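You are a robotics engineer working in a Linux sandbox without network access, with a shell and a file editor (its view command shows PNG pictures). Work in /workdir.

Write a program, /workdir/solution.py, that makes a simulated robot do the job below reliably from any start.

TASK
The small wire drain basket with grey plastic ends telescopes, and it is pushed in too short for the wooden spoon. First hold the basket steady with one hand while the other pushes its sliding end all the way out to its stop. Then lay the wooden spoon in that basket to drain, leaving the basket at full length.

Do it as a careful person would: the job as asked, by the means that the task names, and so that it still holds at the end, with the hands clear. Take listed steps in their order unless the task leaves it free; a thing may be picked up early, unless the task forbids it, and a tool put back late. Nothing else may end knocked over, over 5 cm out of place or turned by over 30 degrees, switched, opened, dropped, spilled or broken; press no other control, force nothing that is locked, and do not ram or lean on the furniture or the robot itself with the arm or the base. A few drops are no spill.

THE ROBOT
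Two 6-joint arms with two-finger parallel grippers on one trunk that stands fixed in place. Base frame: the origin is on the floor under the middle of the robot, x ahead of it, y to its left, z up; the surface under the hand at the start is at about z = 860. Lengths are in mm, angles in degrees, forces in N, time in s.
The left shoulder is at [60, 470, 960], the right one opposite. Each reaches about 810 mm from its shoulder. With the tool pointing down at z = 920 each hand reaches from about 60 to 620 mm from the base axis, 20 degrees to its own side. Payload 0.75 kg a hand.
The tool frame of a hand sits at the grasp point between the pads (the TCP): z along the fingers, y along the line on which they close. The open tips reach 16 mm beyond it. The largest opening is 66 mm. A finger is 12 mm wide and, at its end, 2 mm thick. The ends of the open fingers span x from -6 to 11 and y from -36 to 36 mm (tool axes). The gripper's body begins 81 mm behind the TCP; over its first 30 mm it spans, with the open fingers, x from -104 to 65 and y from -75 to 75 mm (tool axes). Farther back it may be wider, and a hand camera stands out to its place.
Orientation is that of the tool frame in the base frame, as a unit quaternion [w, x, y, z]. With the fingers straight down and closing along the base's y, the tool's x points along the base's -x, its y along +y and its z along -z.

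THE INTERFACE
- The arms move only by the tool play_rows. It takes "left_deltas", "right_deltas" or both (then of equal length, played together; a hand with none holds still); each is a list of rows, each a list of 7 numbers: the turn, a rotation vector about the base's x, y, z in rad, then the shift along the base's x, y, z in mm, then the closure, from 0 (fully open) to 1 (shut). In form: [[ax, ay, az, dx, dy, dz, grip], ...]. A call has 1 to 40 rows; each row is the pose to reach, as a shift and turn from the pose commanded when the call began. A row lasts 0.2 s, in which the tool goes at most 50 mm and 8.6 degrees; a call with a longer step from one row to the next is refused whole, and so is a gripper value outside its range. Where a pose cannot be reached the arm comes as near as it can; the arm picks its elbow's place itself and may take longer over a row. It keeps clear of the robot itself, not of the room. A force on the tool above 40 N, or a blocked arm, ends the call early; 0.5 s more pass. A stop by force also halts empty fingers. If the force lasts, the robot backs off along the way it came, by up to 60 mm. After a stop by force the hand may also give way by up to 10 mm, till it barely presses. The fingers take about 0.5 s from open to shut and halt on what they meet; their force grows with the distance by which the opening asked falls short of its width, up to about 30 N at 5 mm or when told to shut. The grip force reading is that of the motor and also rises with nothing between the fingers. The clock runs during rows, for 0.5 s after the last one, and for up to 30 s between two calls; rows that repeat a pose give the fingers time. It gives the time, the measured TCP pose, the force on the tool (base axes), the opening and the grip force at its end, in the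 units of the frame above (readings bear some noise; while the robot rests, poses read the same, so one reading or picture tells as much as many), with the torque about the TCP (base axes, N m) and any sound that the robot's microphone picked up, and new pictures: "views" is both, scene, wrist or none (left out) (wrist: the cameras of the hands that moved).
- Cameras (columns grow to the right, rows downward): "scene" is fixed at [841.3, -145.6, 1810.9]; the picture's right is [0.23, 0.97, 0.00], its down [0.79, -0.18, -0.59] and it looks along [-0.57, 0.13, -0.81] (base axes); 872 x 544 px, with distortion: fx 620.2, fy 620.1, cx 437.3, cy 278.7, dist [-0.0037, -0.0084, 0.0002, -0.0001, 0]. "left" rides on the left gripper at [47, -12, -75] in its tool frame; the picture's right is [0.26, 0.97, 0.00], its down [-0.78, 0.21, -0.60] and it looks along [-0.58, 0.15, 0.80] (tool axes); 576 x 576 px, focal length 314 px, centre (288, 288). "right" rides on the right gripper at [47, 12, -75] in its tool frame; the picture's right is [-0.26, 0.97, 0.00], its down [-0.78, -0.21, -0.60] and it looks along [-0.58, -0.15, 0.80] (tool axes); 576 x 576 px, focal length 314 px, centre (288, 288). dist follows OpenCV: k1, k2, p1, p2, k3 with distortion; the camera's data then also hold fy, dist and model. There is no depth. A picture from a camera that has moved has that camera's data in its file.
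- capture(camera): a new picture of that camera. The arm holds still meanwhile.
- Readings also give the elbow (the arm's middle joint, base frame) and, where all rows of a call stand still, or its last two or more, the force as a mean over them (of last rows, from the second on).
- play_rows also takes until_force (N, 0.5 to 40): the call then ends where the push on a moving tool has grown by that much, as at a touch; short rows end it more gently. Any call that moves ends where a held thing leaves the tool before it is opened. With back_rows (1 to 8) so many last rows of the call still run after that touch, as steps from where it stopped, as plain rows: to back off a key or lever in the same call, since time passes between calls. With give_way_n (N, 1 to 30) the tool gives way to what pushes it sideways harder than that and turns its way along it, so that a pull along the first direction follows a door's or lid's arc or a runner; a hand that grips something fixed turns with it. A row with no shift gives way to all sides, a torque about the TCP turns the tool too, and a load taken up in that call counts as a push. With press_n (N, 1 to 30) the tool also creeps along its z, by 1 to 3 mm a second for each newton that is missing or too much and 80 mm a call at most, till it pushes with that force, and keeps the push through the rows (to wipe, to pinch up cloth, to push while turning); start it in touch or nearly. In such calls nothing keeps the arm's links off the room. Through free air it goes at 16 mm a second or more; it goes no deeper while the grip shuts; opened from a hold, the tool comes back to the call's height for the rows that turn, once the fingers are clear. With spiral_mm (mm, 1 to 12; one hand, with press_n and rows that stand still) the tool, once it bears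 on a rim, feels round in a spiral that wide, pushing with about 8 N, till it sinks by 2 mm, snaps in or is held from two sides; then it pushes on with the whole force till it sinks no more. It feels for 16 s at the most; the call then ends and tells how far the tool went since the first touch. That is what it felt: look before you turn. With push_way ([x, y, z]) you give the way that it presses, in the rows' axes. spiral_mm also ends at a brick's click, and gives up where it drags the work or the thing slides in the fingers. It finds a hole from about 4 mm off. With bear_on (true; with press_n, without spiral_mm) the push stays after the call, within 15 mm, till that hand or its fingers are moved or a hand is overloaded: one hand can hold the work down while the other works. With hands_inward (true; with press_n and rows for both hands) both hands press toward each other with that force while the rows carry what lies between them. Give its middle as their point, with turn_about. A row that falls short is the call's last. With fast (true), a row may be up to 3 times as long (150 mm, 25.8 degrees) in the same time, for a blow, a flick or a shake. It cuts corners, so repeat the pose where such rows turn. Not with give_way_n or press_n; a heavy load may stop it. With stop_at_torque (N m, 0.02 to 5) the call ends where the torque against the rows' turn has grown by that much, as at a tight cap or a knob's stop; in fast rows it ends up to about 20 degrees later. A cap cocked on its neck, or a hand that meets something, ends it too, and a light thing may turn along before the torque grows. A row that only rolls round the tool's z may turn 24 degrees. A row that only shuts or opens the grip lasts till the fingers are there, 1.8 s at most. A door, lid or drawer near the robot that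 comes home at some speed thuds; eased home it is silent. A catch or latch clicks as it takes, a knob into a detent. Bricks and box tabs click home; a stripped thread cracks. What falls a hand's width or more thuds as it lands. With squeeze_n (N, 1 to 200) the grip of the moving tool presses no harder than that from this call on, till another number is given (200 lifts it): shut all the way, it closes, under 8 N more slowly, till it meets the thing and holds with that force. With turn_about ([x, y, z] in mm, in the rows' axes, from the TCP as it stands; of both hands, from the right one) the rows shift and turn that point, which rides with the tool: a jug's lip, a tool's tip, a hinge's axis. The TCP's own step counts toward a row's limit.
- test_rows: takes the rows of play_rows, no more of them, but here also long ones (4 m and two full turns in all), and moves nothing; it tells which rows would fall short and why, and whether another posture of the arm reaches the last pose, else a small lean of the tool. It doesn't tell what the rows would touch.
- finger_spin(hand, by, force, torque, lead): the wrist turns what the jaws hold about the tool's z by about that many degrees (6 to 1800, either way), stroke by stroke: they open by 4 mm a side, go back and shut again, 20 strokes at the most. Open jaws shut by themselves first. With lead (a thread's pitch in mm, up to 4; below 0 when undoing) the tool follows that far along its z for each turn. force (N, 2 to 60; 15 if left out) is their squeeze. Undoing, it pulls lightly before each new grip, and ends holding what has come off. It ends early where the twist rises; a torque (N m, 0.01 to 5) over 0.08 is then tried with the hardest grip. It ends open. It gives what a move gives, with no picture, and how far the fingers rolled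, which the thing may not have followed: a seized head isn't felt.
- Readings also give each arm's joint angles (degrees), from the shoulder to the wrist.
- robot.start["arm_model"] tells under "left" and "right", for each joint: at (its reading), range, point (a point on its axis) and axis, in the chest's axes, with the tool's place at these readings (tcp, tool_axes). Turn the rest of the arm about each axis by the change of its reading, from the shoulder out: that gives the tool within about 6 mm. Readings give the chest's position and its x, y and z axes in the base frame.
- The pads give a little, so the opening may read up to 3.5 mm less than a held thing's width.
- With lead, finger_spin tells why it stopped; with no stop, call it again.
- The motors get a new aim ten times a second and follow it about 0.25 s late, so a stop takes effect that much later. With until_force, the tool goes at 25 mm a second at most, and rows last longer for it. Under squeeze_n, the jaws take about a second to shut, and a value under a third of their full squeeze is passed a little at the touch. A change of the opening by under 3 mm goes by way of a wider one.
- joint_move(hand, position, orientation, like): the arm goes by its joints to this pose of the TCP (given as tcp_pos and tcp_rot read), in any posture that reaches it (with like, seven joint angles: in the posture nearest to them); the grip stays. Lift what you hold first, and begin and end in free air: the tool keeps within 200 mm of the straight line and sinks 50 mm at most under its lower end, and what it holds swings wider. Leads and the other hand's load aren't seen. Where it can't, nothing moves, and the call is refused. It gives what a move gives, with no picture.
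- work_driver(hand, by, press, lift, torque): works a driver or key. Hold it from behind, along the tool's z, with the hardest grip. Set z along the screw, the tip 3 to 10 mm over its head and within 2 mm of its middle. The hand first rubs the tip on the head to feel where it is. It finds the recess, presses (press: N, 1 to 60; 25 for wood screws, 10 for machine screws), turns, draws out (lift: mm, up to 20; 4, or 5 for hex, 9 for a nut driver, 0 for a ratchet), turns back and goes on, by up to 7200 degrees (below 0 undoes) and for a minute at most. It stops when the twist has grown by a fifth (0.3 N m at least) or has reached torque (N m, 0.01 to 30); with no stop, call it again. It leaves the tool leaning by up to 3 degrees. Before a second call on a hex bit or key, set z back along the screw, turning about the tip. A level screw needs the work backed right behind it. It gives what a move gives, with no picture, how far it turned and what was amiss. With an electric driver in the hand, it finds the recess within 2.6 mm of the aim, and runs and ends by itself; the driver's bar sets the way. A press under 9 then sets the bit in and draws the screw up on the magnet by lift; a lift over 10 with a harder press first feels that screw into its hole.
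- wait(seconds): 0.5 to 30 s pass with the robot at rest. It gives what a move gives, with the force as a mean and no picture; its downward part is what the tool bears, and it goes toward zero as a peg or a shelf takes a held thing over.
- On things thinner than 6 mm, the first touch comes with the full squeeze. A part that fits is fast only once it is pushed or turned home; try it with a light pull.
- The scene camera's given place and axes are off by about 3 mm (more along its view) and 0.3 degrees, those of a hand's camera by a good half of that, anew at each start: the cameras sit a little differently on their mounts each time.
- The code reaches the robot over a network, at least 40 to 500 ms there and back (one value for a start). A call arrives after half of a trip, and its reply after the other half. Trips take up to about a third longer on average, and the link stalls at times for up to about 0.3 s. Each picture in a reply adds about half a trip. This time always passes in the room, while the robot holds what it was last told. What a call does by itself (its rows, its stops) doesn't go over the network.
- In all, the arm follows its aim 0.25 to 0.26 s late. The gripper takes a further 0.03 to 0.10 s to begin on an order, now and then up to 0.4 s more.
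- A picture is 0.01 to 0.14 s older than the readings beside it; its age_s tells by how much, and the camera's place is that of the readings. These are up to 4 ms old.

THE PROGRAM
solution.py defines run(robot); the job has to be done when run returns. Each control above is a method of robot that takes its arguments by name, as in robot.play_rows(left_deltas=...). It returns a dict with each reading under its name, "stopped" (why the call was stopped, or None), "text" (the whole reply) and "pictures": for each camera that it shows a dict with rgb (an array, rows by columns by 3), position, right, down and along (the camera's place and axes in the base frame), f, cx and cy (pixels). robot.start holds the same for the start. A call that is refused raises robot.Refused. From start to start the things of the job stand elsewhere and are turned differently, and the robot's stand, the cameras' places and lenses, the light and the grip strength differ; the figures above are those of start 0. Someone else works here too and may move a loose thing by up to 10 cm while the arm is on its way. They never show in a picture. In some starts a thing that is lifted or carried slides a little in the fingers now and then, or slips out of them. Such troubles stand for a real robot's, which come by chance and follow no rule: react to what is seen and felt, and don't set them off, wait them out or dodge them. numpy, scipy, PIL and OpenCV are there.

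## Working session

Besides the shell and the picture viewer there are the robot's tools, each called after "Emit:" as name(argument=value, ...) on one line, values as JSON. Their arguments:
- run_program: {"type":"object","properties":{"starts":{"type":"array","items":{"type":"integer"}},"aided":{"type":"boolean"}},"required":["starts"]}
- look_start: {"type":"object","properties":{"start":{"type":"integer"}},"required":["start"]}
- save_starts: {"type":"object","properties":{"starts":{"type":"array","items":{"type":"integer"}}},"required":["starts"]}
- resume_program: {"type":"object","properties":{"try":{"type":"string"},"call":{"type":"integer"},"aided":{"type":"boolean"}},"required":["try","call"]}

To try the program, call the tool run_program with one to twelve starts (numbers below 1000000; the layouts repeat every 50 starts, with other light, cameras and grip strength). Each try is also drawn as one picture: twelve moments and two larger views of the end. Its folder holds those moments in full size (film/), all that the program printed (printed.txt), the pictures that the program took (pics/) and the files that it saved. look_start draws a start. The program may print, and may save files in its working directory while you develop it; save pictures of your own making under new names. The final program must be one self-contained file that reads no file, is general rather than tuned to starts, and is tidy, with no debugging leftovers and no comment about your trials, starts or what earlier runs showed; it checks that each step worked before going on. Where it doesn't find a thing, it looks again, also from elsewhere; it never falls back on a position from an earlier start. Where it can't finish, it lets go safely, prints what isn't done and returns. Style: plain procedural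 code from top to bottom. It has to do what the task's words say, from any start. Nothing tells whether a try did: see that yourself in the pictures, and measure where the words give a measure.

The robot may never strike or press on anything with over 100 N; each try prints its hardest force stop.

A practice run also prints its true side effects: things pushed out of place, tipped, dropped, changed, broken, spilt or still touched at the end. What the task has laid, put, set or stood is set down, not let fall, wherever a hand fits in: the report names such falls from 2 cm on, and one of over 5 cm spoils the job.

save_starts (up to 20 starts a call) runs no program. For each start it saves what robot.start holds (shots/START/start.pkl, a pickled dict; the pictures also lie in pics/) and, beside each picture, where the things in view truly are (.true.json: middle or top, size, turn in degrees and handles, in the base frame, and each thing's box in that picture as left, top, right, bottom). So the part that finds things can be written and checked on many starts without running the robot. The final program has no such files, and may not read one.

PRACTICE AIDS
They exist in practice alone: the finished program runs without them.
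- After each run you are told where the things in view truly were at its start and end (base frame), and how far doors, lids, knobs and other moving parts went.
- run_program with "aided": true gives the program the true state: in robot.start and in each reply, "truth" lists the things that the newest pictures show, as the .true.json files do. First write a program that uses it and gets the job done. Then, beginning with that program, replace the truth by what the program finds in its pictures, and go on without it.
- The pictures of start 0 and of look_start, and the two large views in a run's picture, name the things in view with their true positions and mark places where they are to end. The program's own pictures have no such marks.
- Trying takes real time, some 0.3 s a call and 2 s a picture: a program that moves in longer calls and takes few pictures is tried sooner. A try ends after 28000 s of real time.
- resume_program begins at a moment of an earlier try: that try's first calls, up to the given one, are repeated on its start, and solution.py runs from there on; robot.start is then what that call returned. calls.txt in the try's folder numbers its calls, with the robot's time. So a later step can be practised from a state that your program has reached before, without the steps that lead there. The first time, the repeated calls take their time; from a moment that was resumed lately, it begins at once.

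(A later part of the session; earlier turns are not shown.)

```bash
cd /workdir; cat src/e_plan2.py src/f_job.py
```

```text
# ---------------------------------------------------------------- planning the spoon's way

def extended(basket):
    return np.r_[basket[:3], TRAVEL, basket[4:]]


def spoon_points():
    return spoon_shape()["pieces"].reshape(-1, 3)


def outside_basket(basket, points):
    """How far the nearest of some points lies outside the basket's outline, seen from above."""
    u, v, _ = np.moveaxis(apply(np.linalg.inv(level_frame(basket)), points), -1, 0)
    return np.max([FIXED_EDGE - u, u - SLIDING_EDGE - basket[3], np.abs(v) - 94], axis=0).min(-1)


def spoon_grips():
    """Grips across the handle with the fingertips level with its underside, in the spoon's frame, and their costs."""
    u, tilt, side, spin = np.array(list(itertools.product((-20, -5, 10, 25), np.arange(-36, 37, 6), (-12, 0, 12), (0, 180)))).T
    axes = turn("y", tilt) @ turn("x", side) @ turn("z", spin) @ DOWN
    tips = np.stack([u, np.zeros(len(u)), 7 * np.abs(np.sin(np.radians(tilt))) + np.abs(side) / 3], -1)
    grips = pose(tips - TIP * axes[..., 2], axes)
    return grips, ((u + 20) / 28) ** 2 + (tilt / 30) ** 2 + (side / 12) ** 2 + view_cost(grips)


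def gripper_gap(basket, tools, width):
    """The clearance between the basket and grippers at some poses, leaving out the fingers' ends."""
    fingers = finger_points(width)
    points = np.r_[body_points()[body_points()[:, 2] > -120], fingers[fingers[:, 2] < -10][::3]]
    return basket_gap(apply(np.linalg.inv(level_frame(basket)) @ tools, points), basket[3])


def reach_costs(rig, hand, frames):
    """For each of some frames of the spoon and each grip, the cost of reaching it and of standing over it."""
    tools = frames[:, None] @ spoon_grips()[0]
    return np.maximum(strain(rig["arm"][hand], tools), strain(rig["arm"][hand], shifted(tools, [0, 0, HOVER])))


def basket_beds(rig, hand, basket):
    """For each grip, the best pose of the spoon on the basket's floor, in the basket's frame, and its cost."""
    middle = (FIXED_WALL + SLIDING_WALL + TRAVEL) / 2
    u, v, yaw, roll, way = np.array(list(itertools.product(
        np.arange(-24, 25, 12), np.arange(-24, 25, 12), np.arange(-18, 19, 6), np.arange(-16, 17, 8), (0, 180)))).T
    beds = pose(np.stack([middle + u, v, np.full(len(u), FLOOR)], -1), turn("z", way + yaw) @ turn("x", roll))
    points = apply(beds, spoon_points())
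    fits = (shortfall(np.abs(points[..., 0] - middle).max(1), 135, 168)
            + shortfall(np.abs(points[..., 1]).max(1), 36, 68) + (roll / 16) ** 2)
    beds, fits = beds[fits < 100], fits[fits < 100]
    choices = []
    for grip in spoon_grips()[0]:
        tools = level_frame(basket) @ beds @ grip
        costs = fits + strain(rig["arm"][hand], shifted(tools, [0, 0, CARRY - FLOOR]))
        some = np.argsort(costs)[:80]
        costs = costs[some] + 2 * shortfall(gripper_gap(basket, tools[some], RELEASE_WIDTH), 24, 4)
        choices.append((beds[some[costs.argmin()]], costs.min()))
    return [np.array(column) for column in zip(*choices)]


def counter_spots(spoon, basket):
    """Frames on the free strip of counter before the basket where the spoon could change hands, and their costs."""
    x, y, yaw = np.array(list(itertools.product((0, 25, 50, 75), np.arange(-240, 241, 30), np.arange(-45, 46, 15)))).T
    spots = pose(np.stack([spoon[0] + x, y, np.full(len(x), TABLE)], -1), turn("z", spoon[2] + yaw))
    points = apply(spots, spoon_points())
    front = apply(level_frame(spoon), spoon_points())[:, 0].min()
    costs = (2 * shortfall(outside_basket(basket, points), 80, 25) + shortfall(points[..., 0].min(1), front + 20, front - 15)
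             + shortfall(points[..., 0].max(1), 400, 480) + ((y - spoon[1]) / 250) ** 2)
    return spots[costs < 100], costs[costs < 100]


def plan_laying(rig, spoon, basket):
    """Choose a hand, its grip on the spoon and where it lays it. None where the arms can't do it.

    The bed is in the basket's frame. While the basket is short, or where no one hand reaches
    both things well, the plan has a spot on the counter instead, from which the spoon can be taken on.
    """
    grips, grip_costs = spoon_grips()
    frame, long_basket = level_frame(spoon), extended(basket)
    spots, spot_costs = counter_spots(spoon, long_basket)
    clearance = 2 * shortfall(gripper_gap(basket, frame @ grips, PICK_WIDTH), 24, 4)
    picks = {hand: grip_costs + clearance + reach_costs(rig, hand, frame[None])[0] for hand in HANDS}
    beds = {hand: basket_beds(rig, hand, long_basket) for hand in HANDS}
    plans = []
    if basket[3] >= FULL:
        for hand in HANDS:
            turned = level_frame(basket)[:3, :3] @ beds[hand][0][:, :3, 0].T
            costs = picks[hand] + beds[hand][1] + 0.25 * (1 - frame[:3, 0] @ turned)
            k = costs.argmin()
            plans.append({"cost": costs[k], "hand": hand, "grip": grips[k], "bed": beds[hand][0][k]})
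    if len(spots):
        there = {hand: reach_costs(rig, hand, spots) for hand in HANDS}
        onward = np.min([(there[hand] + grip_costs + beds[hand][1]).min(1) for hand in HANDS], axis=0)
        for hand in HANDS:
            costs = RELAY_COST + picks[hand] + there[hand] + (spot_costs + onward)[:, None]
            i, k = np.unravel_index(costs.argmin(), costs.shape)
            plans.append({"cost": costs[i, k], "hand": hand, "grip": grips[k], "spot": spots[i]})
    return cheapest(plans)


# ---------------------------------------------------------------- looking and approaching

def views_of_counter(rig):
    """The scene camera's view and then, if more are asked for, each hand's from over the counter."""
    yield look(rig, "scene")
    for hand in HANDS:
        travel(rig, hand, shifted(parking_pose(rig, hand), [-20, -0.62 * rig["arm"][hand]["shoulder"][1], 0]))
        view = look(rig, hand)
        withdraw(rig, hand)
        yield view


def find_basket(rig, last):
    """The basket's place and slide, or None. The last place only tells which end is which."""
    for view in views_of_counter(rig):
        for slides in ([0.0] if last is None else [last[3]], [0.0, 55.0, TRAVEL]):
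            place, match = search_basket(view, slides, last)
            note('find_basket', place, match)
            if match > LEAST_MATCH:
                return np.r_[place[:4], 0, 0, 0]
    return None


def find_spoon(rig, basket):
    for view in views_of_counter(rig):
        place, match = search_spoon(view)
        note('find_spoon', place, match)
        if match > LEAST_MATCH:
            inside = outside_basket(basket, level_frame(place)[None, :3, 3]) < -15
            return np.r_[place[:3], 0, FLOOR * inside, 0, 0]
    return None


def locate(rig, hand, shape_of, place):
    """Where a hand's camera sees a thing that is expected at a place, or None."""
    view = look(rig, hand)
    found, match = best_fit(view, shape_of, [place])
    note('locate', hand, shape_of.__name__, found, match)
    if match < GOOD_MATCH or np.linalg.norm((found - place)[:2]) > 20:
        found, match = best_fit(view, shape_of, [place, *guesses(view, shape_of, place, 130, np.arange(-40, 41, 5.0), 4)])
        note('  again', found, match)
    return found if match > LEAST_MATCH else None


def approach(rig, hand, shape_of, place, local, heights):
    """Come down toward a pose in a thing's frame, looking at each of some heights and centring there.

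    Gives the thing's place as this hand sees it, or None where it is lost or has been moved.
    """
    planned, heights = place, list(heights)
    for _ in range(len(heights) + 4):
        if not travel(rig, hand, target(place, backed_off(local, heights[0]))):
            return None
        seen = locate(rig, hand, shape_of, place)
        if seen is None or abs(wrap(seen[2] - planned[2])) > 15 or np.linalg.norm((seen - planned)[:2]) > 45:
            return None
        place = seen
        error = (target(place, backed_off(local, heights[0])) - tool_pose(rig, hand))[:2, 3]
        if np.linalg.norm(error) < max(10, 0.25 * heights[0]):
            heights.pop(0)
        if not heights:
            return place
    return None


def touch_down(rig, hand, goal):
    """Lower a hand in small steps over a pose until it is held up by what lies below."""
    settle_at(rig, hand, shifted(goal, [0, 0, 18]), step=8)
    for _ in range(10):
        height = tool_pose(rig, hand)[2, 3]
        stopped = slide_to(rig, hand, shifted(goal, [0, 0, height - 5 - goal[2, 3]]), 3)
        note('  touch', (tool_pose(rig, hand) - goal)[:3, 3], rig["reading"][hand + "_force"])
        if stopped or height - tool_pose(rig, hand)[2, 3] < 2:
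            return True
    return False


def withdraw(rig, hand):
    """Draw a hand back along its fingers, open it and park it."""
    tool = tool_pose(rig, hand)
    if tool[2, 3] < TABLE + 125:
        slide_to(rig, hand, backed_off(tool, TABLE + 135 - tool[2, 3]), 12)
    if rig["closure"][hand] > 0:
        set_opening(rig, hand, OPEN_WIDTH)
    if miss(rig, hand, parking_pose(rig, hand)) > 25:
        travel(rig, hand, parking_pose(rig, hand))


# ---------------------------------------------------------------- extending the basket

def take_hold(rig, plan, basket):
    """Grip the rim of the fixed end. True where the fingers have it."""
    hand = plan["holder"]
    place = approach(rig, hand, basket_shape, basket, plan["grip"], (HOVER + 35, HOVER - 10, 35))
    if place is None or not settle_at(rig, hand, target(place, plan["grip"]), step=8):
        return False
    set_opening(rig, hand, 0, squeeze_n=20)
    if not 18 < opening(rig, hand) < 44:
        return False
    if plan["draw"]:
        rig["drawn"] += plan["draw"]
        settle_at(rig, hand, shifted(tool_pose(rig, hand), [-plan["draw"], 0, 0]), step=4)
    return True


def push_to_stop(rig, plan, basket):
    """Push the sliding end out from inside. True where the hands stopped moving apart at the full length."""
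    holder, hand = plan["holder"], OTHER[plan["holder"]]
    before = shifted(plan["touch"], [-RUN_UP, 0, 0])
    place = approach(rig, hand, basket_shape, basket - np.eye(7)[0] * plan["draw"], before, (HOVER + 35, HOVER - 10))
    if place is None:
        return False
    set_opening(rig, hand, plan["width"])
    if not settle_at(rig, hand, target(place, before), step=8):
        return False
    along, touch, held = level_frame(place)[:3, 0], target(place, plan["touch"]), tool_pose(rig, holder)
    way = TRAVEL - place[3]

    def advance(which, start):
        return (tool_pose(rig, which) - start)[:3, 3] @ along

    at_stop = False
    for share in (0.4, 1.0):
        slide_to(rig, hand, shifted(touch, share * (way - 8) * along), 6)
    for _ in range(8):
        spread = advance(hand, touch) - advance(holder, held)
        stopped = slide_to(rig, hand, shifted(touch, (advance(hand, touch) + 6) * along), 3)
        gain = advance(hand, touch) - advance(holder, held) - spread
        note('  push', spread + gain - way, gain, advance(holder, held))
        if stopped or (gain < 2.5 and spread > way - 12):
            at_stop = True
            break
    slide_to(rig, hand, shifted(tool_pose(rig, hand), [0, 0, 10] - 18 * along), 6)
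    return at_stop


def extend_basket(rig, basket):
    """Hold the basket with one hand while the other pushes its end out. True where the stop was felt."""
    plan = cheapest(plan_extension(rig, basket, draw) for draw in (0, 15, 30) if rig["drawn"] + draw <= 30)
    if plan is None:
        return False
    note('extend', plan['holder'], plan['cost'], plan['width'], plan['draw'])
    holder = plan["holder"]
    at_stop = take_hold(rig, plan, basket) and push_to_stop(rig, plan, basket)
    withdraw(rig, OTHER[holder])
    set_opening(rig, holder, OPEN_WIDTH)
    withdraw(rig, holder)
    return at_stop


# ---------------------------------------------------------------- moving the spoon

def holds_spoon(rig, hand):
    return 6 < opening(rig, hand) < 34


def pick_up(rig, plan, spoon, basket):
    """Grip the spoon's handle and lift it clear. True where it is in the fingers."""
    hand = plan["hand"]
    set_opening(rig, hand, PICK_WIDTH, squeeze_n=200)
    place = approach(rig, hand, spoon_shape, spoon, plan["grip"], (HOVER + 45, HOVER, 40))
    if place is None or not touch_down(rig, hand, target(place, plan["grip"])):
        return False
    set_opening(rig, hand, 0)
    note('gripped', opening(rig, hand))
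    if not holds_spoon(rig, hand):
        return False
    slide_to(rig, hand, shifted(tool_pose(rig, hand), [0, 0, HOVER + 10]), 10)
    note('lifted', opening(rig, hand))
    look(rig, hand)
    return holds_spoon(rig, hand)


def carry(rig, hand, goal):
    """Carry the spoon over the basket's rim to a pose, turning it on the first half of the way."""
    arm, start = rig["arm"][hand], tool_pose(rig, hand)
    halfway = pose((start + goal)[:3, 3] / 2, goal[:3, :3])
    waypoints = [start, *(raised(arm, tool, TABLE + CARRY + TIP + 25) for tool in (start, halfway, goal)), goal]
    return play(rig, hand, joint_path(arm, waypoints)) is None and settle_at(rig, hand, goal, 5.0)


def lay_in_basket(rig, plan, basket):
    """Lower the held spoon until it rests on the basket's floor. True where it does."""
    hand, local = plan["hand"], plan["bed"] @ plan["grip"]
    above = shifted(local, [0, 0, CARRY - FLOOR])
    if not carry(rig, hand, target(basket, above)):
        return False
    place = approach(rig, hand, basket_shape, basket, above, (0,))
    if place is None or not holds_spoon(rig, hand):
        return False
    return touch_down(rig, hand, target(place, local))


def move_spoon(rig, plan, spoon, basket):
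    hand = plan["hand"]
    note('move', hand, plan['cost'], 'bed' in plan, plan['grip'][:3, 3], plan['grip'][:3, 2], plan.get('bed', plan.get('spot'))[:3, 3])
    if pick_up(rig, plan, spoon, basket):
        if "bed" in plan:
            lay_in_basket(rig, plan, basket)
        elif carry(rig, hand, shifted(plan["spot"] @ plan["grip"], [0, 0, 60])):
            touch_down(rig, hand, plan["spot"] @ plan["grip"])
    set_opening(rig, hand, RELEASE_WIDTH)
    note('released')
    withdraw(rig, hand)


def lies_in(spoon, basket):
    u, v, _ = apply(np.linalg.inv(level_frame(basket)) @ level_frame(spoon), spoon_points()).T
    return u.min() > FIXED_WALL - 10 and u.max() < SLIDING_WALL + basket[3] + 10 and np.abs(v).max() < 90


# ---------------------------------------------------------------- the job

def do_job(rig):
    """Look, do the next step that is due, and look again. Gives what is left undone, or None."""
    basket, at_stop = None, False
    for hand in HANDS:
        withdraw(rig, hand)
    for _ in range(10):
        basket = find_basket(rig, basket)
        if basket is None:
            return "the basket was not found."
        spoon = find_spoon(rig, basket)
        if not at_stop or basket[3] < FULL:
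            in_the_way = spoon is not None and outside_basket(extended(basket), apply(level_frame(spoon), spoon_points())) < 12
            plan = plan_laying(rig, spoon, basket) if in_the_way and basket[3] < FULL else None
            if plan is not None:
                move_spoon(rig, plan, spoon, basket)
            else:
                at_stop = extend_basket(rig, basket)
                basket = extended(basket) if at_stop else basket
        elif spoon is None:
            return "the spoon was not found."
        elif lies_in(spoon, basket):
            return None
        else:
            plan = plan_laying(rig, spoon, basket)
            if plan is None:
                return "the spoon is out of reach."
            move_spoon(rig, plan, spoon, basket)
    return "out of attempts."


def run(robot):
    rig = {"robot": robot, "reading": robot.start, "drawn": 0,
           "arm": {hand: arm_geometry(robot.start, hand) for hand in HANDS},
           "senses": {hand: np.ones(6) for hand in HANDS}, "closure": {hand: 0.0 for hand in HANDS}}
    undone = do_job(rig)
    print("Done." if undone is None else "Not done: " + undone)
```

```bash
cd /workdir; cat dev/hooks.py; cat dev/sum.sh; cat dev/views.py; ls dev runs; cat dev/t_scene.py; cat dev/t_lay.py
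```

```text
# ======== development hooks
import pickle as _pk, time as _tm
np.set_printoptions(suppress=True, linewidth=200)
_F = open('debug.txt', 'w')
_print = print
def print(*a, **k): _print(*a, file=_F, flush=True, **k)
_spy = None
def _f(a):
    if isinstance(a, (np.ndarray, list)): return '[' + ' '.join(f'{x:.1f}' for x in a) + ']'
    return f'{a:.2f}' if isinstance(a, float) else str(a)
def note(*a):
    t = _spy.truth; x = ''
    if 'drain basket' in t and 'drain basket sliding end' in t and 'wooden spoon' in t:
        b, p = t['drain basket'], t['wooden spoon']
        x = f" | B{b['centre'][0]:.0f},{b['centre'][1]:.0f},{b['yaw']:.0f},{t['drain basket sliding end']['now']:.0f} S{p['centre'][0]:.0f},{p['centre'][1]:.0f},{p['centre'][2]:.0f},{p['yaw']:.0f},{p['tilt']}"
    print(*map(_f, a), x if x != _spy.lastx else ''); _spy.lastx = x
    if a[0] in ('locate', '  again', 'find_basket', 'find_spoon'): _spy.notes.append((len(_spy.log) - 1, a))
class _Spy:
    lastx = ''; notes = []
    def __init__(s, r): s.r = r; s.start = r.start; s.Refused = r.Refused; s.n = 0; s.log = []; s.truth = {}; s.last = r.start; s.note(r.start)
    def note(s, o):
        for t in o.get('truth', []): s.truth[t['name'] + ('_top' if 'top' in t else '')] = t
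    def __getattr__(s, k):
        f = getattr(s.r, k)
        def g(**kw):
            s.n += 1
            try: o = f(**kw)
            except s.Refused as e:
                print(f'  [{s.n}] {k} REFUSED', e); raise
            s.note(o)
            if 'left_tcp_pos' in o:
                s.last = o
                for h in ('left', 'right'):
                    if h + '_deltas' in kw or kw.get('hand') == h:
                        d = kw.get(h + '_deltas')
                        print(f"  [{s.n}] t={o['time']} {h[0]} n={len(d) if d else k} d={np.round(d[-1][3:6]).astype(int) if d else ''} pos={o[h+'_tcp_pos']} F={np.round(o[h+'_force']).astype(int)} w={o[h+'_grip_width']}", {a: b for a, b in kw.items() if not a.endswith('deltas')} or '', o['stopped'] or '')
                extra = [l for l in o['text'].split('\n') if not l.startswith(('time', 'left_', 'right_', 'chest')) and 'joints allow' not in l and 'stops so far' not in l]
                if extra: print('      TEXT', ' / '.join(extra)[:300])
            for c, p in o.get('pictures', {}).items():
                s.log.append((s.n, c, {a: b for a, b in p.items()}, {a: b for a, b in s.last.items() if a.startswith(('left_', 'right_', 'time'))}, dict(s.truth)))
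            return o
        return g
_run = run
def run(robot):
    global _spy
    spy = _spy = _Spy(robot)
    try: _run(spy)
    finally:
        for e in spy.log: e[2]['rgb'] = cv2.imencode('.png', e[2]['rgb'])[1] if not _SLIM else None
        _pk.dump(spy.log, open('log.pkl', 'wb')); _pk.dump(spy.notes, open('notes.pkl', 'wb'))
_SLIM = False
for d in "$@"; do echo "== $d"; grep -v '^  \[' $d/debug.txt | sed 's/\.0 / /g; s/\.0\]/]/g; s/_shape//' | cut -c1-170; done
import sys,glob; sys.path.insert(0,'dev')
from common import *
from lib import *
np.set_printoptions(suppress=True,linewidth=200)
def toolof(r,h):
    w,x,y,z=r[h+'_tcp_rot'];return pose(r[h+'_tcp_pos'],Rotation.from_quat([x,y,z,w]).as_matrix())
def entries(run):
    L=pickle.load(open(run+'/log.pkl','rb'));N=pickle.load(open(run+'/notes.pkl','rb'));D={}
    for i,a in N:
        if a[0]=='locate': D[i]=dict(kind=a[2][:-6],place=a[3],match=a[4])
        elif a[0]=='  again': D[i].update(place=a[1],match=a[2])
        else: D[i]=dict(kind='scene_'+a[0][5:],place=a[1],match=a[2])
    out=[]
    for i,(n,c,p,r,t) in enumerate(L):
        e=D.get(i,dict(kind='other'));e.update(run=run,n=n,cam=c,pic=p,read=r,truth=t);out.append(e)
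    return out
def rgbof(e): return cv2.imdecode(e['pic']['rgb'],1)
def viewof(e):
    p={**e['pic'],'rgb':rgbof(e)};c=e['cam']
    return make_view(p) if c=='scene' else make_view(p,toolof(e['read'],c),e['read'][c+'_grip_width'])
def overlay(e,V,shape,place):
    im=rgbof(e)[...,::-1].copy();d=cv2.resize(draw(V,shape,place),im.shape[1::-1])
    cs,_=cv2.findContours((d>0.5).astype(np.uint8),cv2.RETR_LIST,cv2.CHAIN_APPROX_NONE);cv2.drawContours(im,cs,-1,(0,255,0),1);return im
def sheet(ims,n,sc,f='dev/m0.png'):
    ims=[cv2.resize(i,None,fx=sc,fy=sc,interpolation=cv2.INTER_AREA) for i in ims]
    while len(ims)%n: ims.append(0*ims[0])
    cv2.imwrite(f,np.vstack([np.hstack(ims[i:i+n]) for i in range(0,len(ims),n)]))
def heat(e,V,stuff):
    a,u=V[stuff];g=np.clip(a/0.2*255+ (60 if stuff=='plastic' else 0),0,255).astype(np.uint8);im=np.dstack([g,g,g]);im[u==0]=(90,0,0);return cv2.resize(im,rgbof(e).shape[1::-1])
dev:
D.pkl
an2.py
an3.py
blue.py
calib.py
common.py
exp1.py
exp2.py
exp3.py
fit0.py
grip.py
hooks.py
kin.py
lib.py
m0.png
m1.png
m2.png
mk.sh
model.py
mont.py
montage.py
ov.py
rect.py
rect2.py
sp0.py
sum.sh
t1.py
t2.py
t3.py
t_lay.py
t_p5.py
t_plan.py
t_scene.py
tab.py
views.py
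z.png
zoom.py

runs:
003_start0
004_start6
005_start11
005_start12
006_start2
006_start22
006_start5
007_start0
007_start23
008_start15
008_start19
008_start2
008_start22
008_start26
008_start36
009_start15
010_start15
011_start15
012_start26
import sys,time; sys.path.insert(0,'dev')
from common import *
from lib import *
R=[]
for i in range(int(sys.argv[1]),40,2):
    s,T=load(i);tr=bpose(T);t0=time.time();V=make_view(s['pictures']['scene'])
    b,m=search_basket(V,0);t1=time.time();sp,ms=search_spoon(V);t=T['wooden spoon']
    R.append([i,*(b[:2]-tr[:2]),wrap(b[2]-np.degrees(tr[2])),m*100,*(sp[:2]-t['centre'][:2]),wrap(sp[2]-t['yaw']),ms*100,t1-t0,time.time()-t1])
R=np.array(R);np.set_printoptions(suppress=True,linewidth=200)
print(R.min(0).round(1),R.max(0).round(1),sep='\n');print(R[R[:,8]<85].round())
import sys,time; sys.path.insert(0,'dev')
from common import *
from lib import *
for i in range(int(sys.argv[1]),40,2):
    s,T=load(i);tr=bpose(T);t=T['wooden spoon']
    rig={'arm':{h:arm_geometry(s,h) for h in HANDS}}
    b=np.array([tr[0],tr[1],np.degrees(tr[2]),0,0,0,0]);sp=np.array([*t['centre'][:2],t['yaw'],0,0,0,0])
    t0=time.time();p=plan_extension(rig,b+[8,0,0,0,0,0,0],0)
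    if p is None or p['cost']>4: print(i,'EXT',b[:3].round(),[(lambda p:p and (round(p['cost'],1),p['width']))(plan_extension(rig,b+[8,0,0,0,0,0,0],d)) for d in (0,15,30)],round(time.time()-t0,1))
    b[3]=110;t0=time.time()
    p=plan_laying(rig,sp,b);mid=apply(level_frame(b),[[98,0,0]])[0][:2]
    pre=f"{i} b{mid.round().astype(int)} {b[2]:.0f} s{sp[:3].astype(int)} out {outside_basket(b,apply(level_frame(sp),spoon_points())):.0f}"
    if p is None: print(pre,'NONE',round(time.time()-t0,1));continue
    g=p['grip'];B=p.get('bed',p.get('spot'));e=Rotation.from_matrix(B[:3,:3]).as_euler('ZYX',degrees=True)
    if p['cost']>2.5: print(pre,f"{p['cost']:.1f}",'bed' in p,p['hand'][0],'u',round((g[:3,3]+16*g[:3,2])[0]),'tilt',round(np.degrees(np.arcsin(g[0,2]))),B[:2,3],e.round()[[0,2]],round(time.time()-t0,1))
```

View /workdir/start0/pics/000_scene.png

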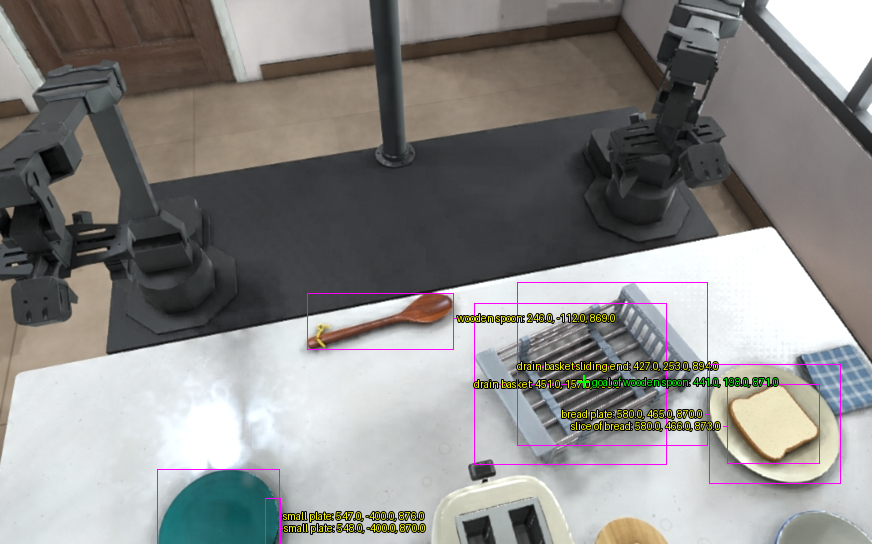

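```bash
cd /workdir; head -c 7000 runs/008_start2/debug.txt
```

```text
  [1] t=3.7 l n=15 d=[ -8 290   5] pos=[301.3, 470.2, 1134.4] F=[12 -2 11] w=65.9  
  [2] t=4.6 l n=1 d=[-1 -1 -5] pos=[299.9, 470.0, 1131.0] F=[13  1 10] w=65.9  
  [3] t=8.9 r n=18 d=[  29 -367    5] pos=[302.2, -470.4, 1136.2] F=[12  0 10] w=66.1  
  [4] t=9.8 r n=1 d=[-2  1 -6] pos=[299.9, -470.6, 1130.1] F=[12 -1 10] w=66.1  
find_basket [421.5 61.4 1.8 -0.1 0.0 0.0 0.0] 0.71  | B421,67,2,-0 S295,-188,869,-90,0
find_spoon [300.5 -193.5 -89.5 0.0 0.0 0.0 0.0] 0.86 
extend right 6.19 26 15 
  [7] t=24.6 r n=24 d=[-22 453 -89] pos=[273.6, -19.0, 1044.0] F=[ 0 -1  5] w=66.1  
  [8] t=25.4 r n=1 d=[ 4  0 -2] pos=[276.0, -17.8, 1041.9] F=[0 2 7] w=66.1  
locate right basket_shape [418.7 73.8 1.5 -0.1 -8.5 2.8 -0.3] 0.86 
  [10] t=28.5 r n=2 d=[ 18  20 -53] pos=[294.3, 0.9, 988.0] F=[1 2 6] w=66.1  
  [11] t=29.4 r n=1 d=[-4  2  0] pos=[293.0, 2.2, 985.1] F=[2 6 6] w=66.1  
locate right basket_shape [419.2 73.1 1.3 -0.1 -7.6 3.2 -0.2] 0.83 
  [13] t=31.4 r n=1 d=[ 15   3 -26] pos=[306.2, 5.3, 963.6] F=[0 4 6] w=66.1  
  [14] t=32.3 r n=1 d=[-1  5  0] pos=[305.8, 7.2, 956.2] F=[ -6 -19  -4] w=66.1  
locate right basket_shape [419.7 73.7 1.3 -0.1 -7.5 3.1 -0.2] 0.78 
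  [16] t=35.8 r n=5 d=[ 19   5 -32] pos=[321.6, 11.8, 922.9] F=[ -7 -16   0] w=66.1  
  [17] t=38.3 r n=2 d=[0 0 0] pos=[322.8, 13.1, 923.2] F=[ -6 -14   0] w=28.7 {'squeeze_n': 20} 
  [18] t=40.0 r n=5 d=[-18  -1  15] pos=[309.5, 12.8, 923.2] F=[ 9 21 -3] w=28.6  
  [19] t=44.9 l n=21 d=[ 117 -336  -86] pos=[411.7, 135.7, 1048.2] F=[ 1 -1  7] w=65.9  
  [20] t=45.8 l n=1 d=[ 3 -3  2] pos=[412.9, 134.2, 1045.4] F=[-6  7  1] w=65.9  
locate left basket_shape [401.3 71.0 -3.0 -0.1 -9.0 6.0 -4.7] 0.86  | B406,65,1,0 S295,-188,869,-90,0
  [22] t=49.8 l n=5 d=[ 50 -20 -57] pos=[463.9, 110.3, 994.3] F=[ 1 -3  6] w=65.9  
  [23] t=50.9 l n=2 d=[-2  2 15] pos=[463.4, 111.5, 991.1] F=[ 10 -13   0] w=65.9  
locate left basket_shape [403.2 74.8 -2.7 -0.1 -7.9 5.9 -5.8] 0.78 
  [25] t=53.8 l n=2 d=[0 0 0] pos=[463.2, 111.4, 991.1] F=[  9 -11  -1] w=26.2  
  [26] t=57.5 l n=15 d=[ 74 -46 -75] pos=[532.5, 68.0, 925.7] F=[-12  12   4] w=26.2  
  [27] t=58.7 l n=2 d=[ 2  0 26] pos=[535.8, 68.5, 928.3] F=[ 1 -1 -5] w=26.2  
  [28] t=61.6 l n=11 d=[ 59  -1 -23] pos=[586.7, 61.2, 927.0] F=[-20  14   2] w=25.6  
  [29] t=64.7 l n=12 d=[69  2  2] pos=[655.2, 58.5, 926.0] F=[-31  19   0] w=25.9  
  [30] t=66.0 l n=3 d=[6 4 2] pos=[659.4, 58.6, 926.0] F=[-34  18  -1] w=25.4  
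  push -9.37 4.30 4.80  | B410,60,0,89 S295,-188,869,-90,0
  [31] t=67.2 l n=3 d=[6 3 3] pos=[665.5, 61.0, 926.5] F=[-35  18  -3] w=25.4  
  push -3.39 5.99 4.79  | B410,61,0,96 S295,-188,869,-90,0
  [32] t=69.0 l n=3 d=[5 2 1] pos=[670.3, 63.1, 926.9] F=[ 8 -6  3] w=26.1  stopped in row 3 (left hand): the force on the tool passed its limit at 40 N (the readings are from after the stop); the commanded pose is now the measured one
      TEXT stopped in row 3 (left hand): the force on the tool passed its limit at 40 N (the readings are from after the stop); the commanded pose is now the measured one
  push 1.41 4.80 4.68  | B410,62,1,101 S295,-188,869,-90,0
  [33] t=70.7 l n=5 d=[-20  -1  38] pos=[652.1, 61.9, 945.2] F=[ 28 -20  -2] w=26.1  
  [34] t=73.0 l n=8 d=[-65  35  42] pos=[590.2, 95.8, 996.7] F=[ 19 -15   0] w=26.1  
  [35] t=74.3 l n=2 d=[0 0 0] pos=[589.5, 95.3, 996.9] F=[ 14 -10  -3] w=65.8  
  [36] t=79.2 l n=21 d=[-291  375  106] pos=[300.8, 469.7, 1131.0] F=[ 9 -1  4] w=65.8  
  [37] t=80.1 l n=1 d=[ 1  0 -1] pos=[300.7, 469.8, 1130.0] F=[12 -2 10] w=65.8  
  [38] t=81.4 r n=2 d=[0 0 0] pos=[311.0, 10.0, 926.0] F=[-1 -2  0] w=66.0  
  [39] t=83.5 r n=7 d=[-33 -17  70] pos=[279.6, -6.6, 981.8] F=[ 2  2 -8] w=66.0  
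  [40] t=89.2 r n=25 d=[  18 -465  129] pos=[301.2, -469.4, 1133.4] F=[11  1  5] w=66.0  
  [41] t=90.1 r n=1 d=[ 0 -1 -4] pos=[300.6, -470.6, 1130.1] F=[12  0  9] w=66.0  
find_basket [409.4 55.7 0.4 101.2 0.0 0.0 0.0] 0.66  | B409,62,1,101 S295,-188,869,-90,0
find_spoon [300.4 -193.3 -89.4 0.0 0.0 0.0 0.0] 0.86 
extend right 4.80 26 0 
  [44] t=103.3 r n=26 d=[-19 512 -86] pos=[277.8, 37.9, 1040.5] F=[ -8 -25 -11] w=66.0  
  [45] t=104.3 r n=1 d=[-3  3  1] pos=[276.6, 41.5, 1040.8] F=[ -9 -27 -11] w=66.0  
locate right basket_shape [407.8 67.3 0.5 101.2 -7.0 2.8 -0.4] 0.83 
  [47] t=108.0 r n=2 d=[ 15  16 -54] pos=[287.8, 59.4, 988.7] F=[2 7 6] w=66.0  
  [48] t=109.1 r n=2 d=[ 1 -3 23] pos=[289.1, 58.4, 987.6] F=[ 4 13 -2] w=66.0  
locate right basket_shape [392.8 109.1 -7.3 101.2 -4.7 2.9 -0.3] 0.80  | B395,103,-7,101 S295,-188,869,-90,0
  again [392.8 109.1 -7.3 101.2 -4.7 2.9 -0.3] 0.80 
  [50] t=118.1 r n=2 d=[0 0 0] pos=[289.5, 57.9, 990.6] F=[ 5 11 -2] w=66.0  
  [51] t=124.3 r n=27 d=[   7 -527  117] pos=[301.6, -470.3, 1130.8] F=[11  1  7] w=66.0  
  [52] t=125.2 r n=1 d=[-2  0 -1] pos=[299.7, -470.4, 1129.8] F=[12  1  9] w=66.0  
find_basket [394.8 97.5 -6.6 101.1 0.0 0.0 0.0] 0.71 
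find_spoon [300.6 -192.0 -89.6 0.0 0.0 0.0 0.0] 0.90 
extend right 2.75 26 0 
  [55] t=138.3 r n=29 d=[-41 521 -68] pos=[255.6, 51.4, 1048.9] F=[ 5 14  6] w=66.0  
  [56] t=139.4 r n=2 d=[  4   5 -28] pos=[256.7, 55.6, 1038.0] F=[2 4 8] w=66.0  
locate right basket_shape [393.1 109.1 -7.1 101.1 -8.0 2.9 -0.4] 0.84 
  [58] t=142.4 r n=2 d=[ 13  22 -49] pos=[269.4, 77.5, 987.4] F=[0 5 6] w=66.0  
  [59] t=143.5 r n=2 d=[-3 -1 24] pos=[269.1, 77.7, 985.7] F=[ 9 27  5] w=66.0  
locate right basket_shape [393.5 109.2 -7.2 101.1 -4.2 2.5 -0.1] 0.86 
  [61] t=146.1 r n=2 d=[ 13  11 -42] pos=[278.4, 85.4, 962.1] F=[ -7 -24  -4] w=66.0  
  [62] t=147.0 r n=1 d=[ 1 -1  0] pos=[278.9, 85.1, 963.7] F=[ -7 -24  -6] w=66.0  
locate right basket_shape [394.0 109.7 -7.2 101.1 -3.7 2.1 -0.1] 0.84 
  [64] t=150.0 r n=5 d=[ 13  12 -35] pos=[291.8, 94.8, 927.5] F=[ -9 -22  -2] w=66.0  
  [65] t=152.3 r n=2 d=[0 0 0] pos=[292.5, 96.3, 927.6] F=[ -5 -14  -1] w=30.8 {'squeeze_n': 20} 
  [66] t=159.9 l n=34 d=[ 213 -340  -87] pos=[509.7, 134.0, 1042.0] F=[-3  3  4] w=65.8  
  [67] t=160.8 l n=1 d=[ 0 -3  5] pos=[509.0, 131.4, 1043.6] F=[-13  12  -5] w=65.8  
locate left basket_shape [400.7 113.8 -11.5 101.1 0.3 6.8 -1.7] 0.85  | B397,103,-7,101 S295,-188,869,-90,0
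  [69] t=164.0 l n=3 d=[ 56 -20 -44] pos=[562.2, 109.3, 998.3] F=[-16  13  -3] w=65.8  
  [70] t=165.1 l n=2 d=[-2  2 21] pos=[564.8, 109.5, 1000.0] F=[12 -9 -1] w=65.8  
locate left basket_shape [403.0 120.7 -11.7 101.1 -1.6 6.0 -1.4] 0.81 
  [72] t=167.7 l n=2 d=[0 0 0] pos=[564.3, 108.7, 1000.6] F=[ 2 -2 -6] w=26.1  
  [73] t=171.2 l n=14 d=[ 69 -37 -87] pos=[629.8, 73.2, 931.0] F=[-23  16  -2] w=26.1  
  [74] t=172.7 l n=4 d=[20 -4  1] pos=[649.9, 69.7, 931.1] F=[-27  18  -3] w=26.1  
  [75] t=173.6 l n=1 d=[1 0 1] pos=[650.4, 69.4, 931.1] F=[-28  20  -2] w=26.0  
  [76] t=174.8 l n=3 d=[ 6 -1  1] pos=[654.2, 65.7, 931.2] F=[-32  22  -3] w=26.0  
  push -8.95 0.62 5.18  | B402,101,-7,101 S295,-188,869,-90,0
  [77] t=176.5 l n=5 d=[-20   2  37] pos=[640.3, 71.5, 943.2] F=[ 29 -20  -1] w=25.8  
  [78] t=178.6
```

```bash
cd /workdir; sh dev/sum.sh runs/007_start23 | head -50; cat dev/common.py
```

```text
== runs/007_start23
find_basket [436.3 22 -130.9 -1.8 0 0 0] 0.82  | B442,27,-131,-0 S232,-66,869,-87,0
find_spoon [230.9 -68.9 -87.4 0 0 0 0] 0.91 
move right 8.49 False [64.9 0 17.4] [-0.3 0 -1] [230.9 120 860] 
locate right spoon [264.1 -76.2 -86.9 0 -27.2 4.9 9.3] 0.84 
  again [264.1 -76.2 -86.9 0 -27.2 4.9 9.3] 0.84 
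locate right spoon [247 -69.2 -87.8 0 -34.8 3.8 6.8] 0.76 
locate right spoon [248.1 -69.1 -87.1 0 -18.9 2 12.3] 0.69 
locate right spoon [239.7 -69.2 -87 0 -17.7 1 9.5] 0.69 
      TEXT stops so far: 1, the hardest at 47 N / stopped in row 1 (right hand): the force on the tool passed its limit at 47 N (the readings are from after the stop); th
      TEXT stops so far: 1, the hardest at 47 N
  touch [2.2 1.1 21.1] [-8.4 -12.1 2.3] 
      TEXT stops so far: 1, the hardest at 47 N
      TEXT stops so far: 1, the hardest at 47 N
gripped 19.10  | B442,27,-131,-0 S235,-66,869,-85,1
      TEXT stops so far: 1, the hardest at 47 N
lifted 18.60  | B442,27,-131,-0 S230,-72,951,-82,23
      TEXT stops so far: 1, the hardest at 47 N
      TEXT stops so far: 1, the hardest at 47 N
      TEXT stops so far: 1, the hardest at 47 N
      TEXT stops so far: 1, the hardest at 47 N
  touch [0.7 -1.6 6.7] [-0.4 -2.9 5.2]  | B442,27,-131,-0 S228,119,870,-102,1
      TEXT stops so far: 1, the hardest at 47 N
  touch [0.7 1.3 4.8] [4.3 10.5 12.9]  | B442,27,-131,-0 S228,122,869,-102,0
      TEXT stops so far: 1, the hardest at 47 N
released  | B442,27,-131,-0 S229,123,869,-102,0
      TEXT stops so far: 1, the hardest at 47 N
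      TEXT stops so far: 1, the hardest at 47 N
      TEXT stops so far: 1, the hardest at 47 N
      TEXT stops so far: 1, the hardest at 47 N
find_basket [436.1 22 -131 -1.7 0 0 0] 0.83 
find_spoon [227.3 117.5 -102.3 0 0 0 0] 0.87 
extend left 1.00 0 0 
      TEXT stops so far: 1, the hardest at 47 N
      TEXT stops so far: 1, the hardest at 47 N
locate left basket [443.4 26.8 -131.2 -1.7 -4.5 -0.1 -1.7] 0.78 
      TEXT stops so far: 1, the hardest at 47 N
      TEXT stops so far: 1, the hardest at 47 N
      TEXT stops so far: 1, the hardest at 47 N
locate left basket [443 27 -131.8 -1.7 -6.6 -1.2 -1.8] 0.67 
      TEXT stops so far: 1, the hardest at 47 N
      TEXT stops so far: 1, the hardest at 47 N
locate left basket [443.1 25.5 -132 -1.7 -5.8 -0.8 -1.7] 0.59 
  again [443.1 25.5 -132 -1.7 -5.8 -0.8 -1.7] 0.59 
      TEXT stops so far: 1, the hardest at 47 N
      TEXT stops so far: 1, the hardest at 47 N
      TEXT stops so far: 1, the hardest at 47 N
      TEXT stops so far: 1, the hardest at 47 N
locate right basket [449.3 29.7 -133.8 -1.7 0.5 -2.7 -0.5] 0.73  | B444,30,-131,0 S229,123,869,-102,0
      TEXT stops so far: 1, the hardest at 47 N
import json,pickle,numpy as np,cv2
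def load(i):
    s=pickle.load(open(f'/workdir/shots/{i}/start.pkl','rb'))
    T={}
    for c in ['scene','left','right']:
        for t in json.load(open(f'/workdir/shots/{i}/pics/000_{c}.true.json'))['things']:
            T.setdefault(t['name']+('_top' if 'top' in t else ''),t)
    return s,T
def proj(p,P):
    P=np.asarray(P,float)-p['position']
    x=P@p['right'];y=P@p['down'];z=P@p['along']
    x=x/z;y=y/z
    if p.get('dist') is not None:
        k1,k2,p1,p2,k3=p['dist'];r2=x*x+y*y
        k=1+k1*r2+k2*r2*r2+k3*r2**3
        x,y=x*k+2*p1*x*y+p2*(r2+2*x*x),y*k+p1*(r2+2*y*y)+2*p2*x*y
    return np.stack([p['cx']+p['f']*x,p['cy']+p.get('fy',p['f'])*y],-1)
def bpose(T):
    e=T['drain basket sliding end'];b=T['drain basket']
    d=np.array(e['handles'][0])-np.array(b['centre'])
    y=np.mean([np.arctan2(d[1],d[0])*1, np.arctan2(d[1],d[0])+((np.radians(b['yaw'])-np.arctan2(d[1],d[0])+np.pi)%(2*np.pi)-np.pi)])
    return np.array([b['centre'][0],b['centre'][1],y])
def bworld(pose,P,z0=860):
    P=np.asarray(P,float);c,s=np.cos(pose[2]),np.sin(pose[2])
    return np.stack([pose[0]+c*P[...,0]-s*P[...,1],pose[1]+s*P[...,0]+c*P[...,1],z0+P[...,2]],-1)
```

```bash
cd /workdir; ls runs/008_start2 runs/012_start26; head -c 600 runs/008_start2/calls.txt; echo; cat runs/008_start2/printed.txt | head -20; sh dev/sum.sh runs/008_start19 | grep -v "TEXT stops so far: ., the hardest at .. N$" | head -70 | cut -c1-150
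```

```text
runs/008_start2:
calls.txt
debug.txt
film
film.png
log.pkl
notes.pkl
pics
printed.txt
solution.py

runs/012_start26:
calls.txt
film
film.png
pics
printed.txt
solution.py
1 3.7 s play_rows
2 4.6 s play_rows
3 8.9 s play_rows
4 9.8 s play_rows
5 9.9 s capture
6 13.5 s capture
7 24.6 s play_rows
8 25.4 s play_rows
9 25.6 s capture
10 28.5 s play_rows
11 29.4 s play_rows
12 29.5 s capture
13 31.4 s play_rows
14 32.3 s play_rows
15 32.4 s capture
16 35.8 s play_rows
17 38.3 s play_rows
18 40.0 s play_rows
19 44.9 s play_rows
20 45.8 s play_rows
21 46.0 s capture
22 49.8 s play_rows
23 50.9 s play_rows
24 51.1 s capture
25 53.8 s play_rows
26 57.5 s play_rows
27 58.7 s play_rows
28 61.6 s play_rows
29 64.7 s play_rows
30 66.0 s play_rows
31 67.2 s play_rows
32 69.0 
== runs/008_start19
find_basket [414.2 97.2 -31.9 0.7 0 0 0] 0.76  | B411,96,-32,-0 S285,-213,869,-44,0
find_spoon [289.1 -209.2 -43 0 0 0 0] 0.87 
extend left 4.87 0 0 
locate left basket [407 85.4 -35.2 0.7 -7.7 -1.5 -2.2] 0.87 
locate left basket [408.4 85.4 -35.3 0.7 -5.7 -1.8 -1.6] 0.84 
locate left basket [407.8 85.3 -35.3 0.7 -4.5 -1.5 -1.4] 0.80 
locate right basket [421.5 93.3 -33.5 0.7 -4.2 2 3.3] 0.85  | B413,95,-32,-0 S285,-213,869,-44,0
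locate right basket [419.2 93.2 -33.6 0.7 -4.1 2.1 3] 0.80 
      TEXT stopped in row 13 (right hand): the force on the tool passed its limit at 40 N (the readings are from after the stop); the commanded pose i
  push -50.28 3.43 1.36  | B416,97,-31,68 S285,-213,869,-44,0
  push -44.63 5.65 1.36 
  push -43.05 1.58 1.30 
  push -43.27 -0.22 1.30 
  push -43.07 0.19 1.30 
  push -42.88 0.19 1.33 
  push -42.07 0.80 1.55 
  push -42.05 0.03 1.61  | B416,97,-31,69 S285,-213,869,-44,0
      TEXT stopped in row 7 (right hand): the force on the tool passed its limit at 40 N (the readings are from after the stop); the commanded pose is
find_basket [539.2 28.5 -29.6 0.7 0 0 0] 0.43  | B416,98,-30,77 S285,-213,869,-44,0
find_basket [418.7 99.6 -29.7 77.3 0 0 0] 0.75 
find_spoon [289 -209.3 -43 0 0 0 0] 0.87 
extend left 5.94 26 30 
locate left basket [410.3 88.3 -32.2 77.3 -4.6 -0.5 -2.8] 0.86 
locate left basket [411.3 88.7 -32.4 77.3 -3.8 -0.6 -2.6] 0.84 
locate left basket [411.8 89.8 -32.4 77.3 -3.5 -1.6 -2.6] 0.80 
locate right basket [388.3 97.5 -30.5 77.3 -4.2 2.6 2.3] 0.83  | B384,100,-29,77 S285,-213,869,-44,0
locate right basket [387 97.7 -30.4 77.3 -3.8 2.8 2.1] 0.79  | B383,100,-29,77 S285,-213,869,-44,0
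  push -4.05 7.51 0.65  | B383,99,-30,107 S285,-213,869,-44,0
  push -2.05 2.00 0.65  | B383,99,-30,109 S285,-213,869,-44,0
      TEXT stopped in row 4 (right hand): the force on the tool passed its limit at 40 N (the readings are from after the stop); the commanded pose is
find_basket [385.1 100 -30.3 109.5 0 0 0] 0.74  | B382,98,-30,110 S285,-213,869,-44,0
find_spoon [288.9 -209 -43.1 0 0 0 0] 0.87 
move right 3.71 False [-20 0 16] [0 0 -1] [288.9 -120 860] 
locate right spoon [279.9 -208.6 -46.2 0 -2.9 -0 0.4] 0.86 
locate right spoon [281.2 -210.9 -46.4 0 -2.7 0.3 0.9] 0.80 
locate right spoon [282.4 -212.2 -46.8 0 -4.1 0.3 1.3] 0.74 
  touch [0.9 0.7 15] [2.8 2 7] 
  touch [-0.2 0.5 9.5] [1.8 1.1 6.5] 
  touch [-0.2 -0.4 5.8] [1.9 4.1 7.1] 
  touch [0.7 0.3 4.3] [1.6 1.9 20.9] 
      TEXT stopped in row 1 (right hand): the force on the tool passed its limit at 40 N (the readings are from after the stop); the commanded pose is
gripped 42.10  | B382,98,-30,110 S283,-214,869,-44,0
released 
find_basket [385.1 100.1 -30.3 109.5 0 0 0] 0.74 
find_spoon [287.7 -210.3 -42.6 0 0 0 0] 0.87 
move right 3.68 False [-20 0 16] [0 0 -1] [287.7 -120 860] 
locate right spoon [278.3 -210.7 -45.8 0 -3.1 0.3 0.3] 0.86 
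locate right spoon [279.7 -212.8 -46.1 0 -2.2 0.8 0.7] 0.79 
locate right spoon [280.4 -213.3 -46.3 0 -3.4 0.8 0.7] 0.74 
  touch [1.4 0.3 12.3] [3.1 3.1 7.1] 
  touch [-0.2 0.1 8.8] [2.8 2.4 6.7] 
  touch [-0.2 -0.1 3.7] [0.7 1.9 9.4] 
  touch [0.7 0.6 3.7] [3.6 2.3 24.9] 
      TEXT stopped in row 1 (right hand): the force on the tool passed its limit at 42 N (the readings are from after the stop); the commanded pose is
gripped 39.00  | B382,98,-30,110 S280,-218,869,-43,0
released 
find_basket [385.1 100.1 -30.3 109.5 0 0 0] 0.74 
find_spoon [284.3 -214.4 -41.8 0 0 0 0] 0.87 
move right 3.64 False [-20 0 16] [0 0 -1] [284.3 -120 860] 
locate right spoon [274.5 -214.2 -44.9 0 -3.1 0.2 0.2] 0.84 
locate right spoon [276.1 -216.8 -45.1 0 -2.8 0.8 0.4] 0.78 
locate right spoon [277.2 -217.2 -45.4 0 -3 0.9 0.8] 0.73 
  touch [-0 0 13.8] [1.5 3.6 6.6] 
  touch [-0.7 -0.3 8.8] [0.5 -1.7 4.8] 
  touch [0.2 0.7 5] [2.2 2.4 7.7] 
  touch [0.5 1.1 3.5] [3.3 2.8 20.3] 
gripped 16.30  | B382,98,-30,110 S278,-221,869,-42,0
lifted 16.10  | B382,98,-30,110 S277,-223,946,-43,1
  touch [0 0.4 14.3] [2.9 3.9 6.7]  | B382,98,-30,110 S285,-123,883,-54,2
```

```bash
cd /workdir; grep -n '^  \[' runs/008_start19/debug.txt | sed -n 17,36p | cut -c1-130; grep -n '^  \[' runs/008_start19/debug.txt | sed -n 52,66p | cut -c1-130
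```

```text
24:  [23] t=48.8 r n=1 d=[ 3 -1  1] pos=[486.0, -33.9, 980.5] F=[-16 -12  -3] w=66.0  
26:  [25] t=51.6 r n=2 d=[0 0 0] pos=[487.1, -34.3, 980.3] F=[-6 -6  0] w=0.1  
27:  [26] t=54.7 r n=12 d=[ 34  61 -63] pos=[523.4, 24.5, 916.3] F=[-18 -17   0] w=0.1  
28:  [27] t=57.6 r n=11 d=[ 52 -36   0] pos=[563.3, 1.9, 916.7] F=[-26 -13   0] w=0.1  
29:  [28] t=60.8 r n=13 d=[ 61 -46  -1] pos=[592.8, -9.4, 917.3] F=[16 10  3] w=0.1  stopped in row 13 (right hand): the force on 
31:  [29] t=62.7 r n=6 d=[  0 -13  25] pos=[590.6, -18.9, 926.3] F=[27 18 -2] w=0.1  
33:  [30] t=64.4 r n=5 d=[  4  -4 -37] pos=[593.8, -24.3, 916.4] F=[-25 -14  -1] w=0.1  
35:  [31] t=65.8 r n=3 d=[ 6 -2  0] pos=[595.9, -23.9, 916.0] F=[-31 -16  -1] w=0.1  
37:  [32] t=67.1 r n=3 d=[ 5 -4  0] pos=[596.3, -22.9, 916.2] F=[-14  -5   4] w=0.1  
39:  [33] t=68.5 r n=3 d=[ 4 -5 -4] pos=[596.8, -22.5, 916.1] F=[-16  -2   5] w=0.1  
41:  [34] t=69.9 r n=3 d=[ 4 -5  0] pos=[597.4, -22.0, 916.2] F=[-19  -3   5] w=0.1  
43:  [35] t=71.4 r n=4 d=[ 4 -5 30] pos=[598.1, -22.8, 915.8] F=[21 25 -3] w=0.1  
45:  [36] t=73.0 r n=4 d=[  3  -5 -27] pos=[597.4, -24.0, 915.1] F=[-21   1   2] w=0.1  
47:  [37] t=74.7 r n=5 d=[-17  12  36] pos=[596.5, -31.4, 920.9] F=[26 20 -4] w=0.1  
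48:  [38] t=76.6 r n=10 d=[-45 -73  66] pos=[577.4, -69.1, 937.3] F=[-25 -14  -4] w=0.1  stopped in row 7 (right hand): the force 
50:  [39] t=78.2 r n=2 d=[0 0 0] pos=[563.2, -49.2, 939.8] F=[-21  -5   1] w=64.5  
51:  [40] t=84.7 r n=29 d=[-268 -421  163] pos=[318.1, -485.8, 1108.4] F=[13  1  8] w=66.0  
52:  [41] t=86.0 r n=3 d=[-17  17  24] pos=[298.1, -471.2, 1127.9] F=[ 1 -2 -9] w=66.0  
53:  [42] t=87.4 l n=2 d=[0 0 0] pos=[327.1, 144.6, 924.4] F=[-2  2  0] w=65.7  
54:  [43] t=89.7 l n=8 d=[-18  -2  85] pos=[312.2, 142.6, 997.1] F=[ 3 -2 -8] w=65.7  
78:  [65] t=146.3 r n=1 d=[ 2  2 -1] pos=[511.1, -27.4, 999.2] F=[-15 -19  -5] w=66.0  
80:  [67] t=149.2 r n=2 d=[0 0 0] pos=[511.9, -27.4, 999.7] F=[-11 -12  -2] w=25.7  
81:  [68] t=152.4 r n=12 d=[ 56  18 -65] pos=[567.7, -9.9, 933.8] F=[-23 -22  -3] w=25.7  
82:  [69] t=154.2 r n=5 d=[ 26 -14   1] pos=[586.3, -15.2, 933.3] F=[-26 -21  -2] w=25.9  
83:  [70] t=155.9 r n=5 d=[ 20 -16   1] pos=[605.1, -27.7, 933.4] F=[-28 -20  -4] w=25.8  
84:  [71] t=157.3 r n=3 d=[ 4 -5  1] pos=[610.4, -33.6, 933.5] F=[-5  2  4] w=25.9  
86:  [72] t=158.6 r n=3 d=[ 5 -3  0] pos=[612.6, -33.8, 933.4] F=[-24 -14  -2] w=25.9  
88:  [73] t=160.2 r n=5 d=[-18  10  36] pos=[610.6, -37.3, 933.7] F=[-21 -19  -5] w=25.8  stopped in row 4 (right hand): the force
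90:  [74] t=162.3 r n=7 d=[-55 -23  55] pos=[560.4, -57.7, 978.1] F=[20 17  1] w=25.8  
91:  [75] t=163.6 r n=2 d=[0 0 0] pos=[559.6, -58.1, 977.4] F=[18 17 -1] w=66.2  
92:  [76] t=170.2 r n=29 d=[-262 -412  126] pos=[302.8, -469.8, 1129.8] F=[11  1  8] w=66.2  
93:  [77] t=171.1 r n=1 d=[-3  0  0] pos=[299.5, -469.7, 1130.1] F=[12  2  7] w=66.2  
94:  [78] t=172.5 l n=2 d=[0 0 0] pos=[292.3, 143.2, 926.3] F=[0 0 0] w=66.1  
95:  [79] t=174.4 l n=6 d=[-6 18 71] pos=[285.9, 159.8, 986.9] F=[  1  -2 -10] w=66.1  
96:  [80] t=178.3 l n=16 d=[ 10 312 136] pos=[302.3, 470.4, 1131.8] F=[ 4 -1 -5] w=66.1  
```

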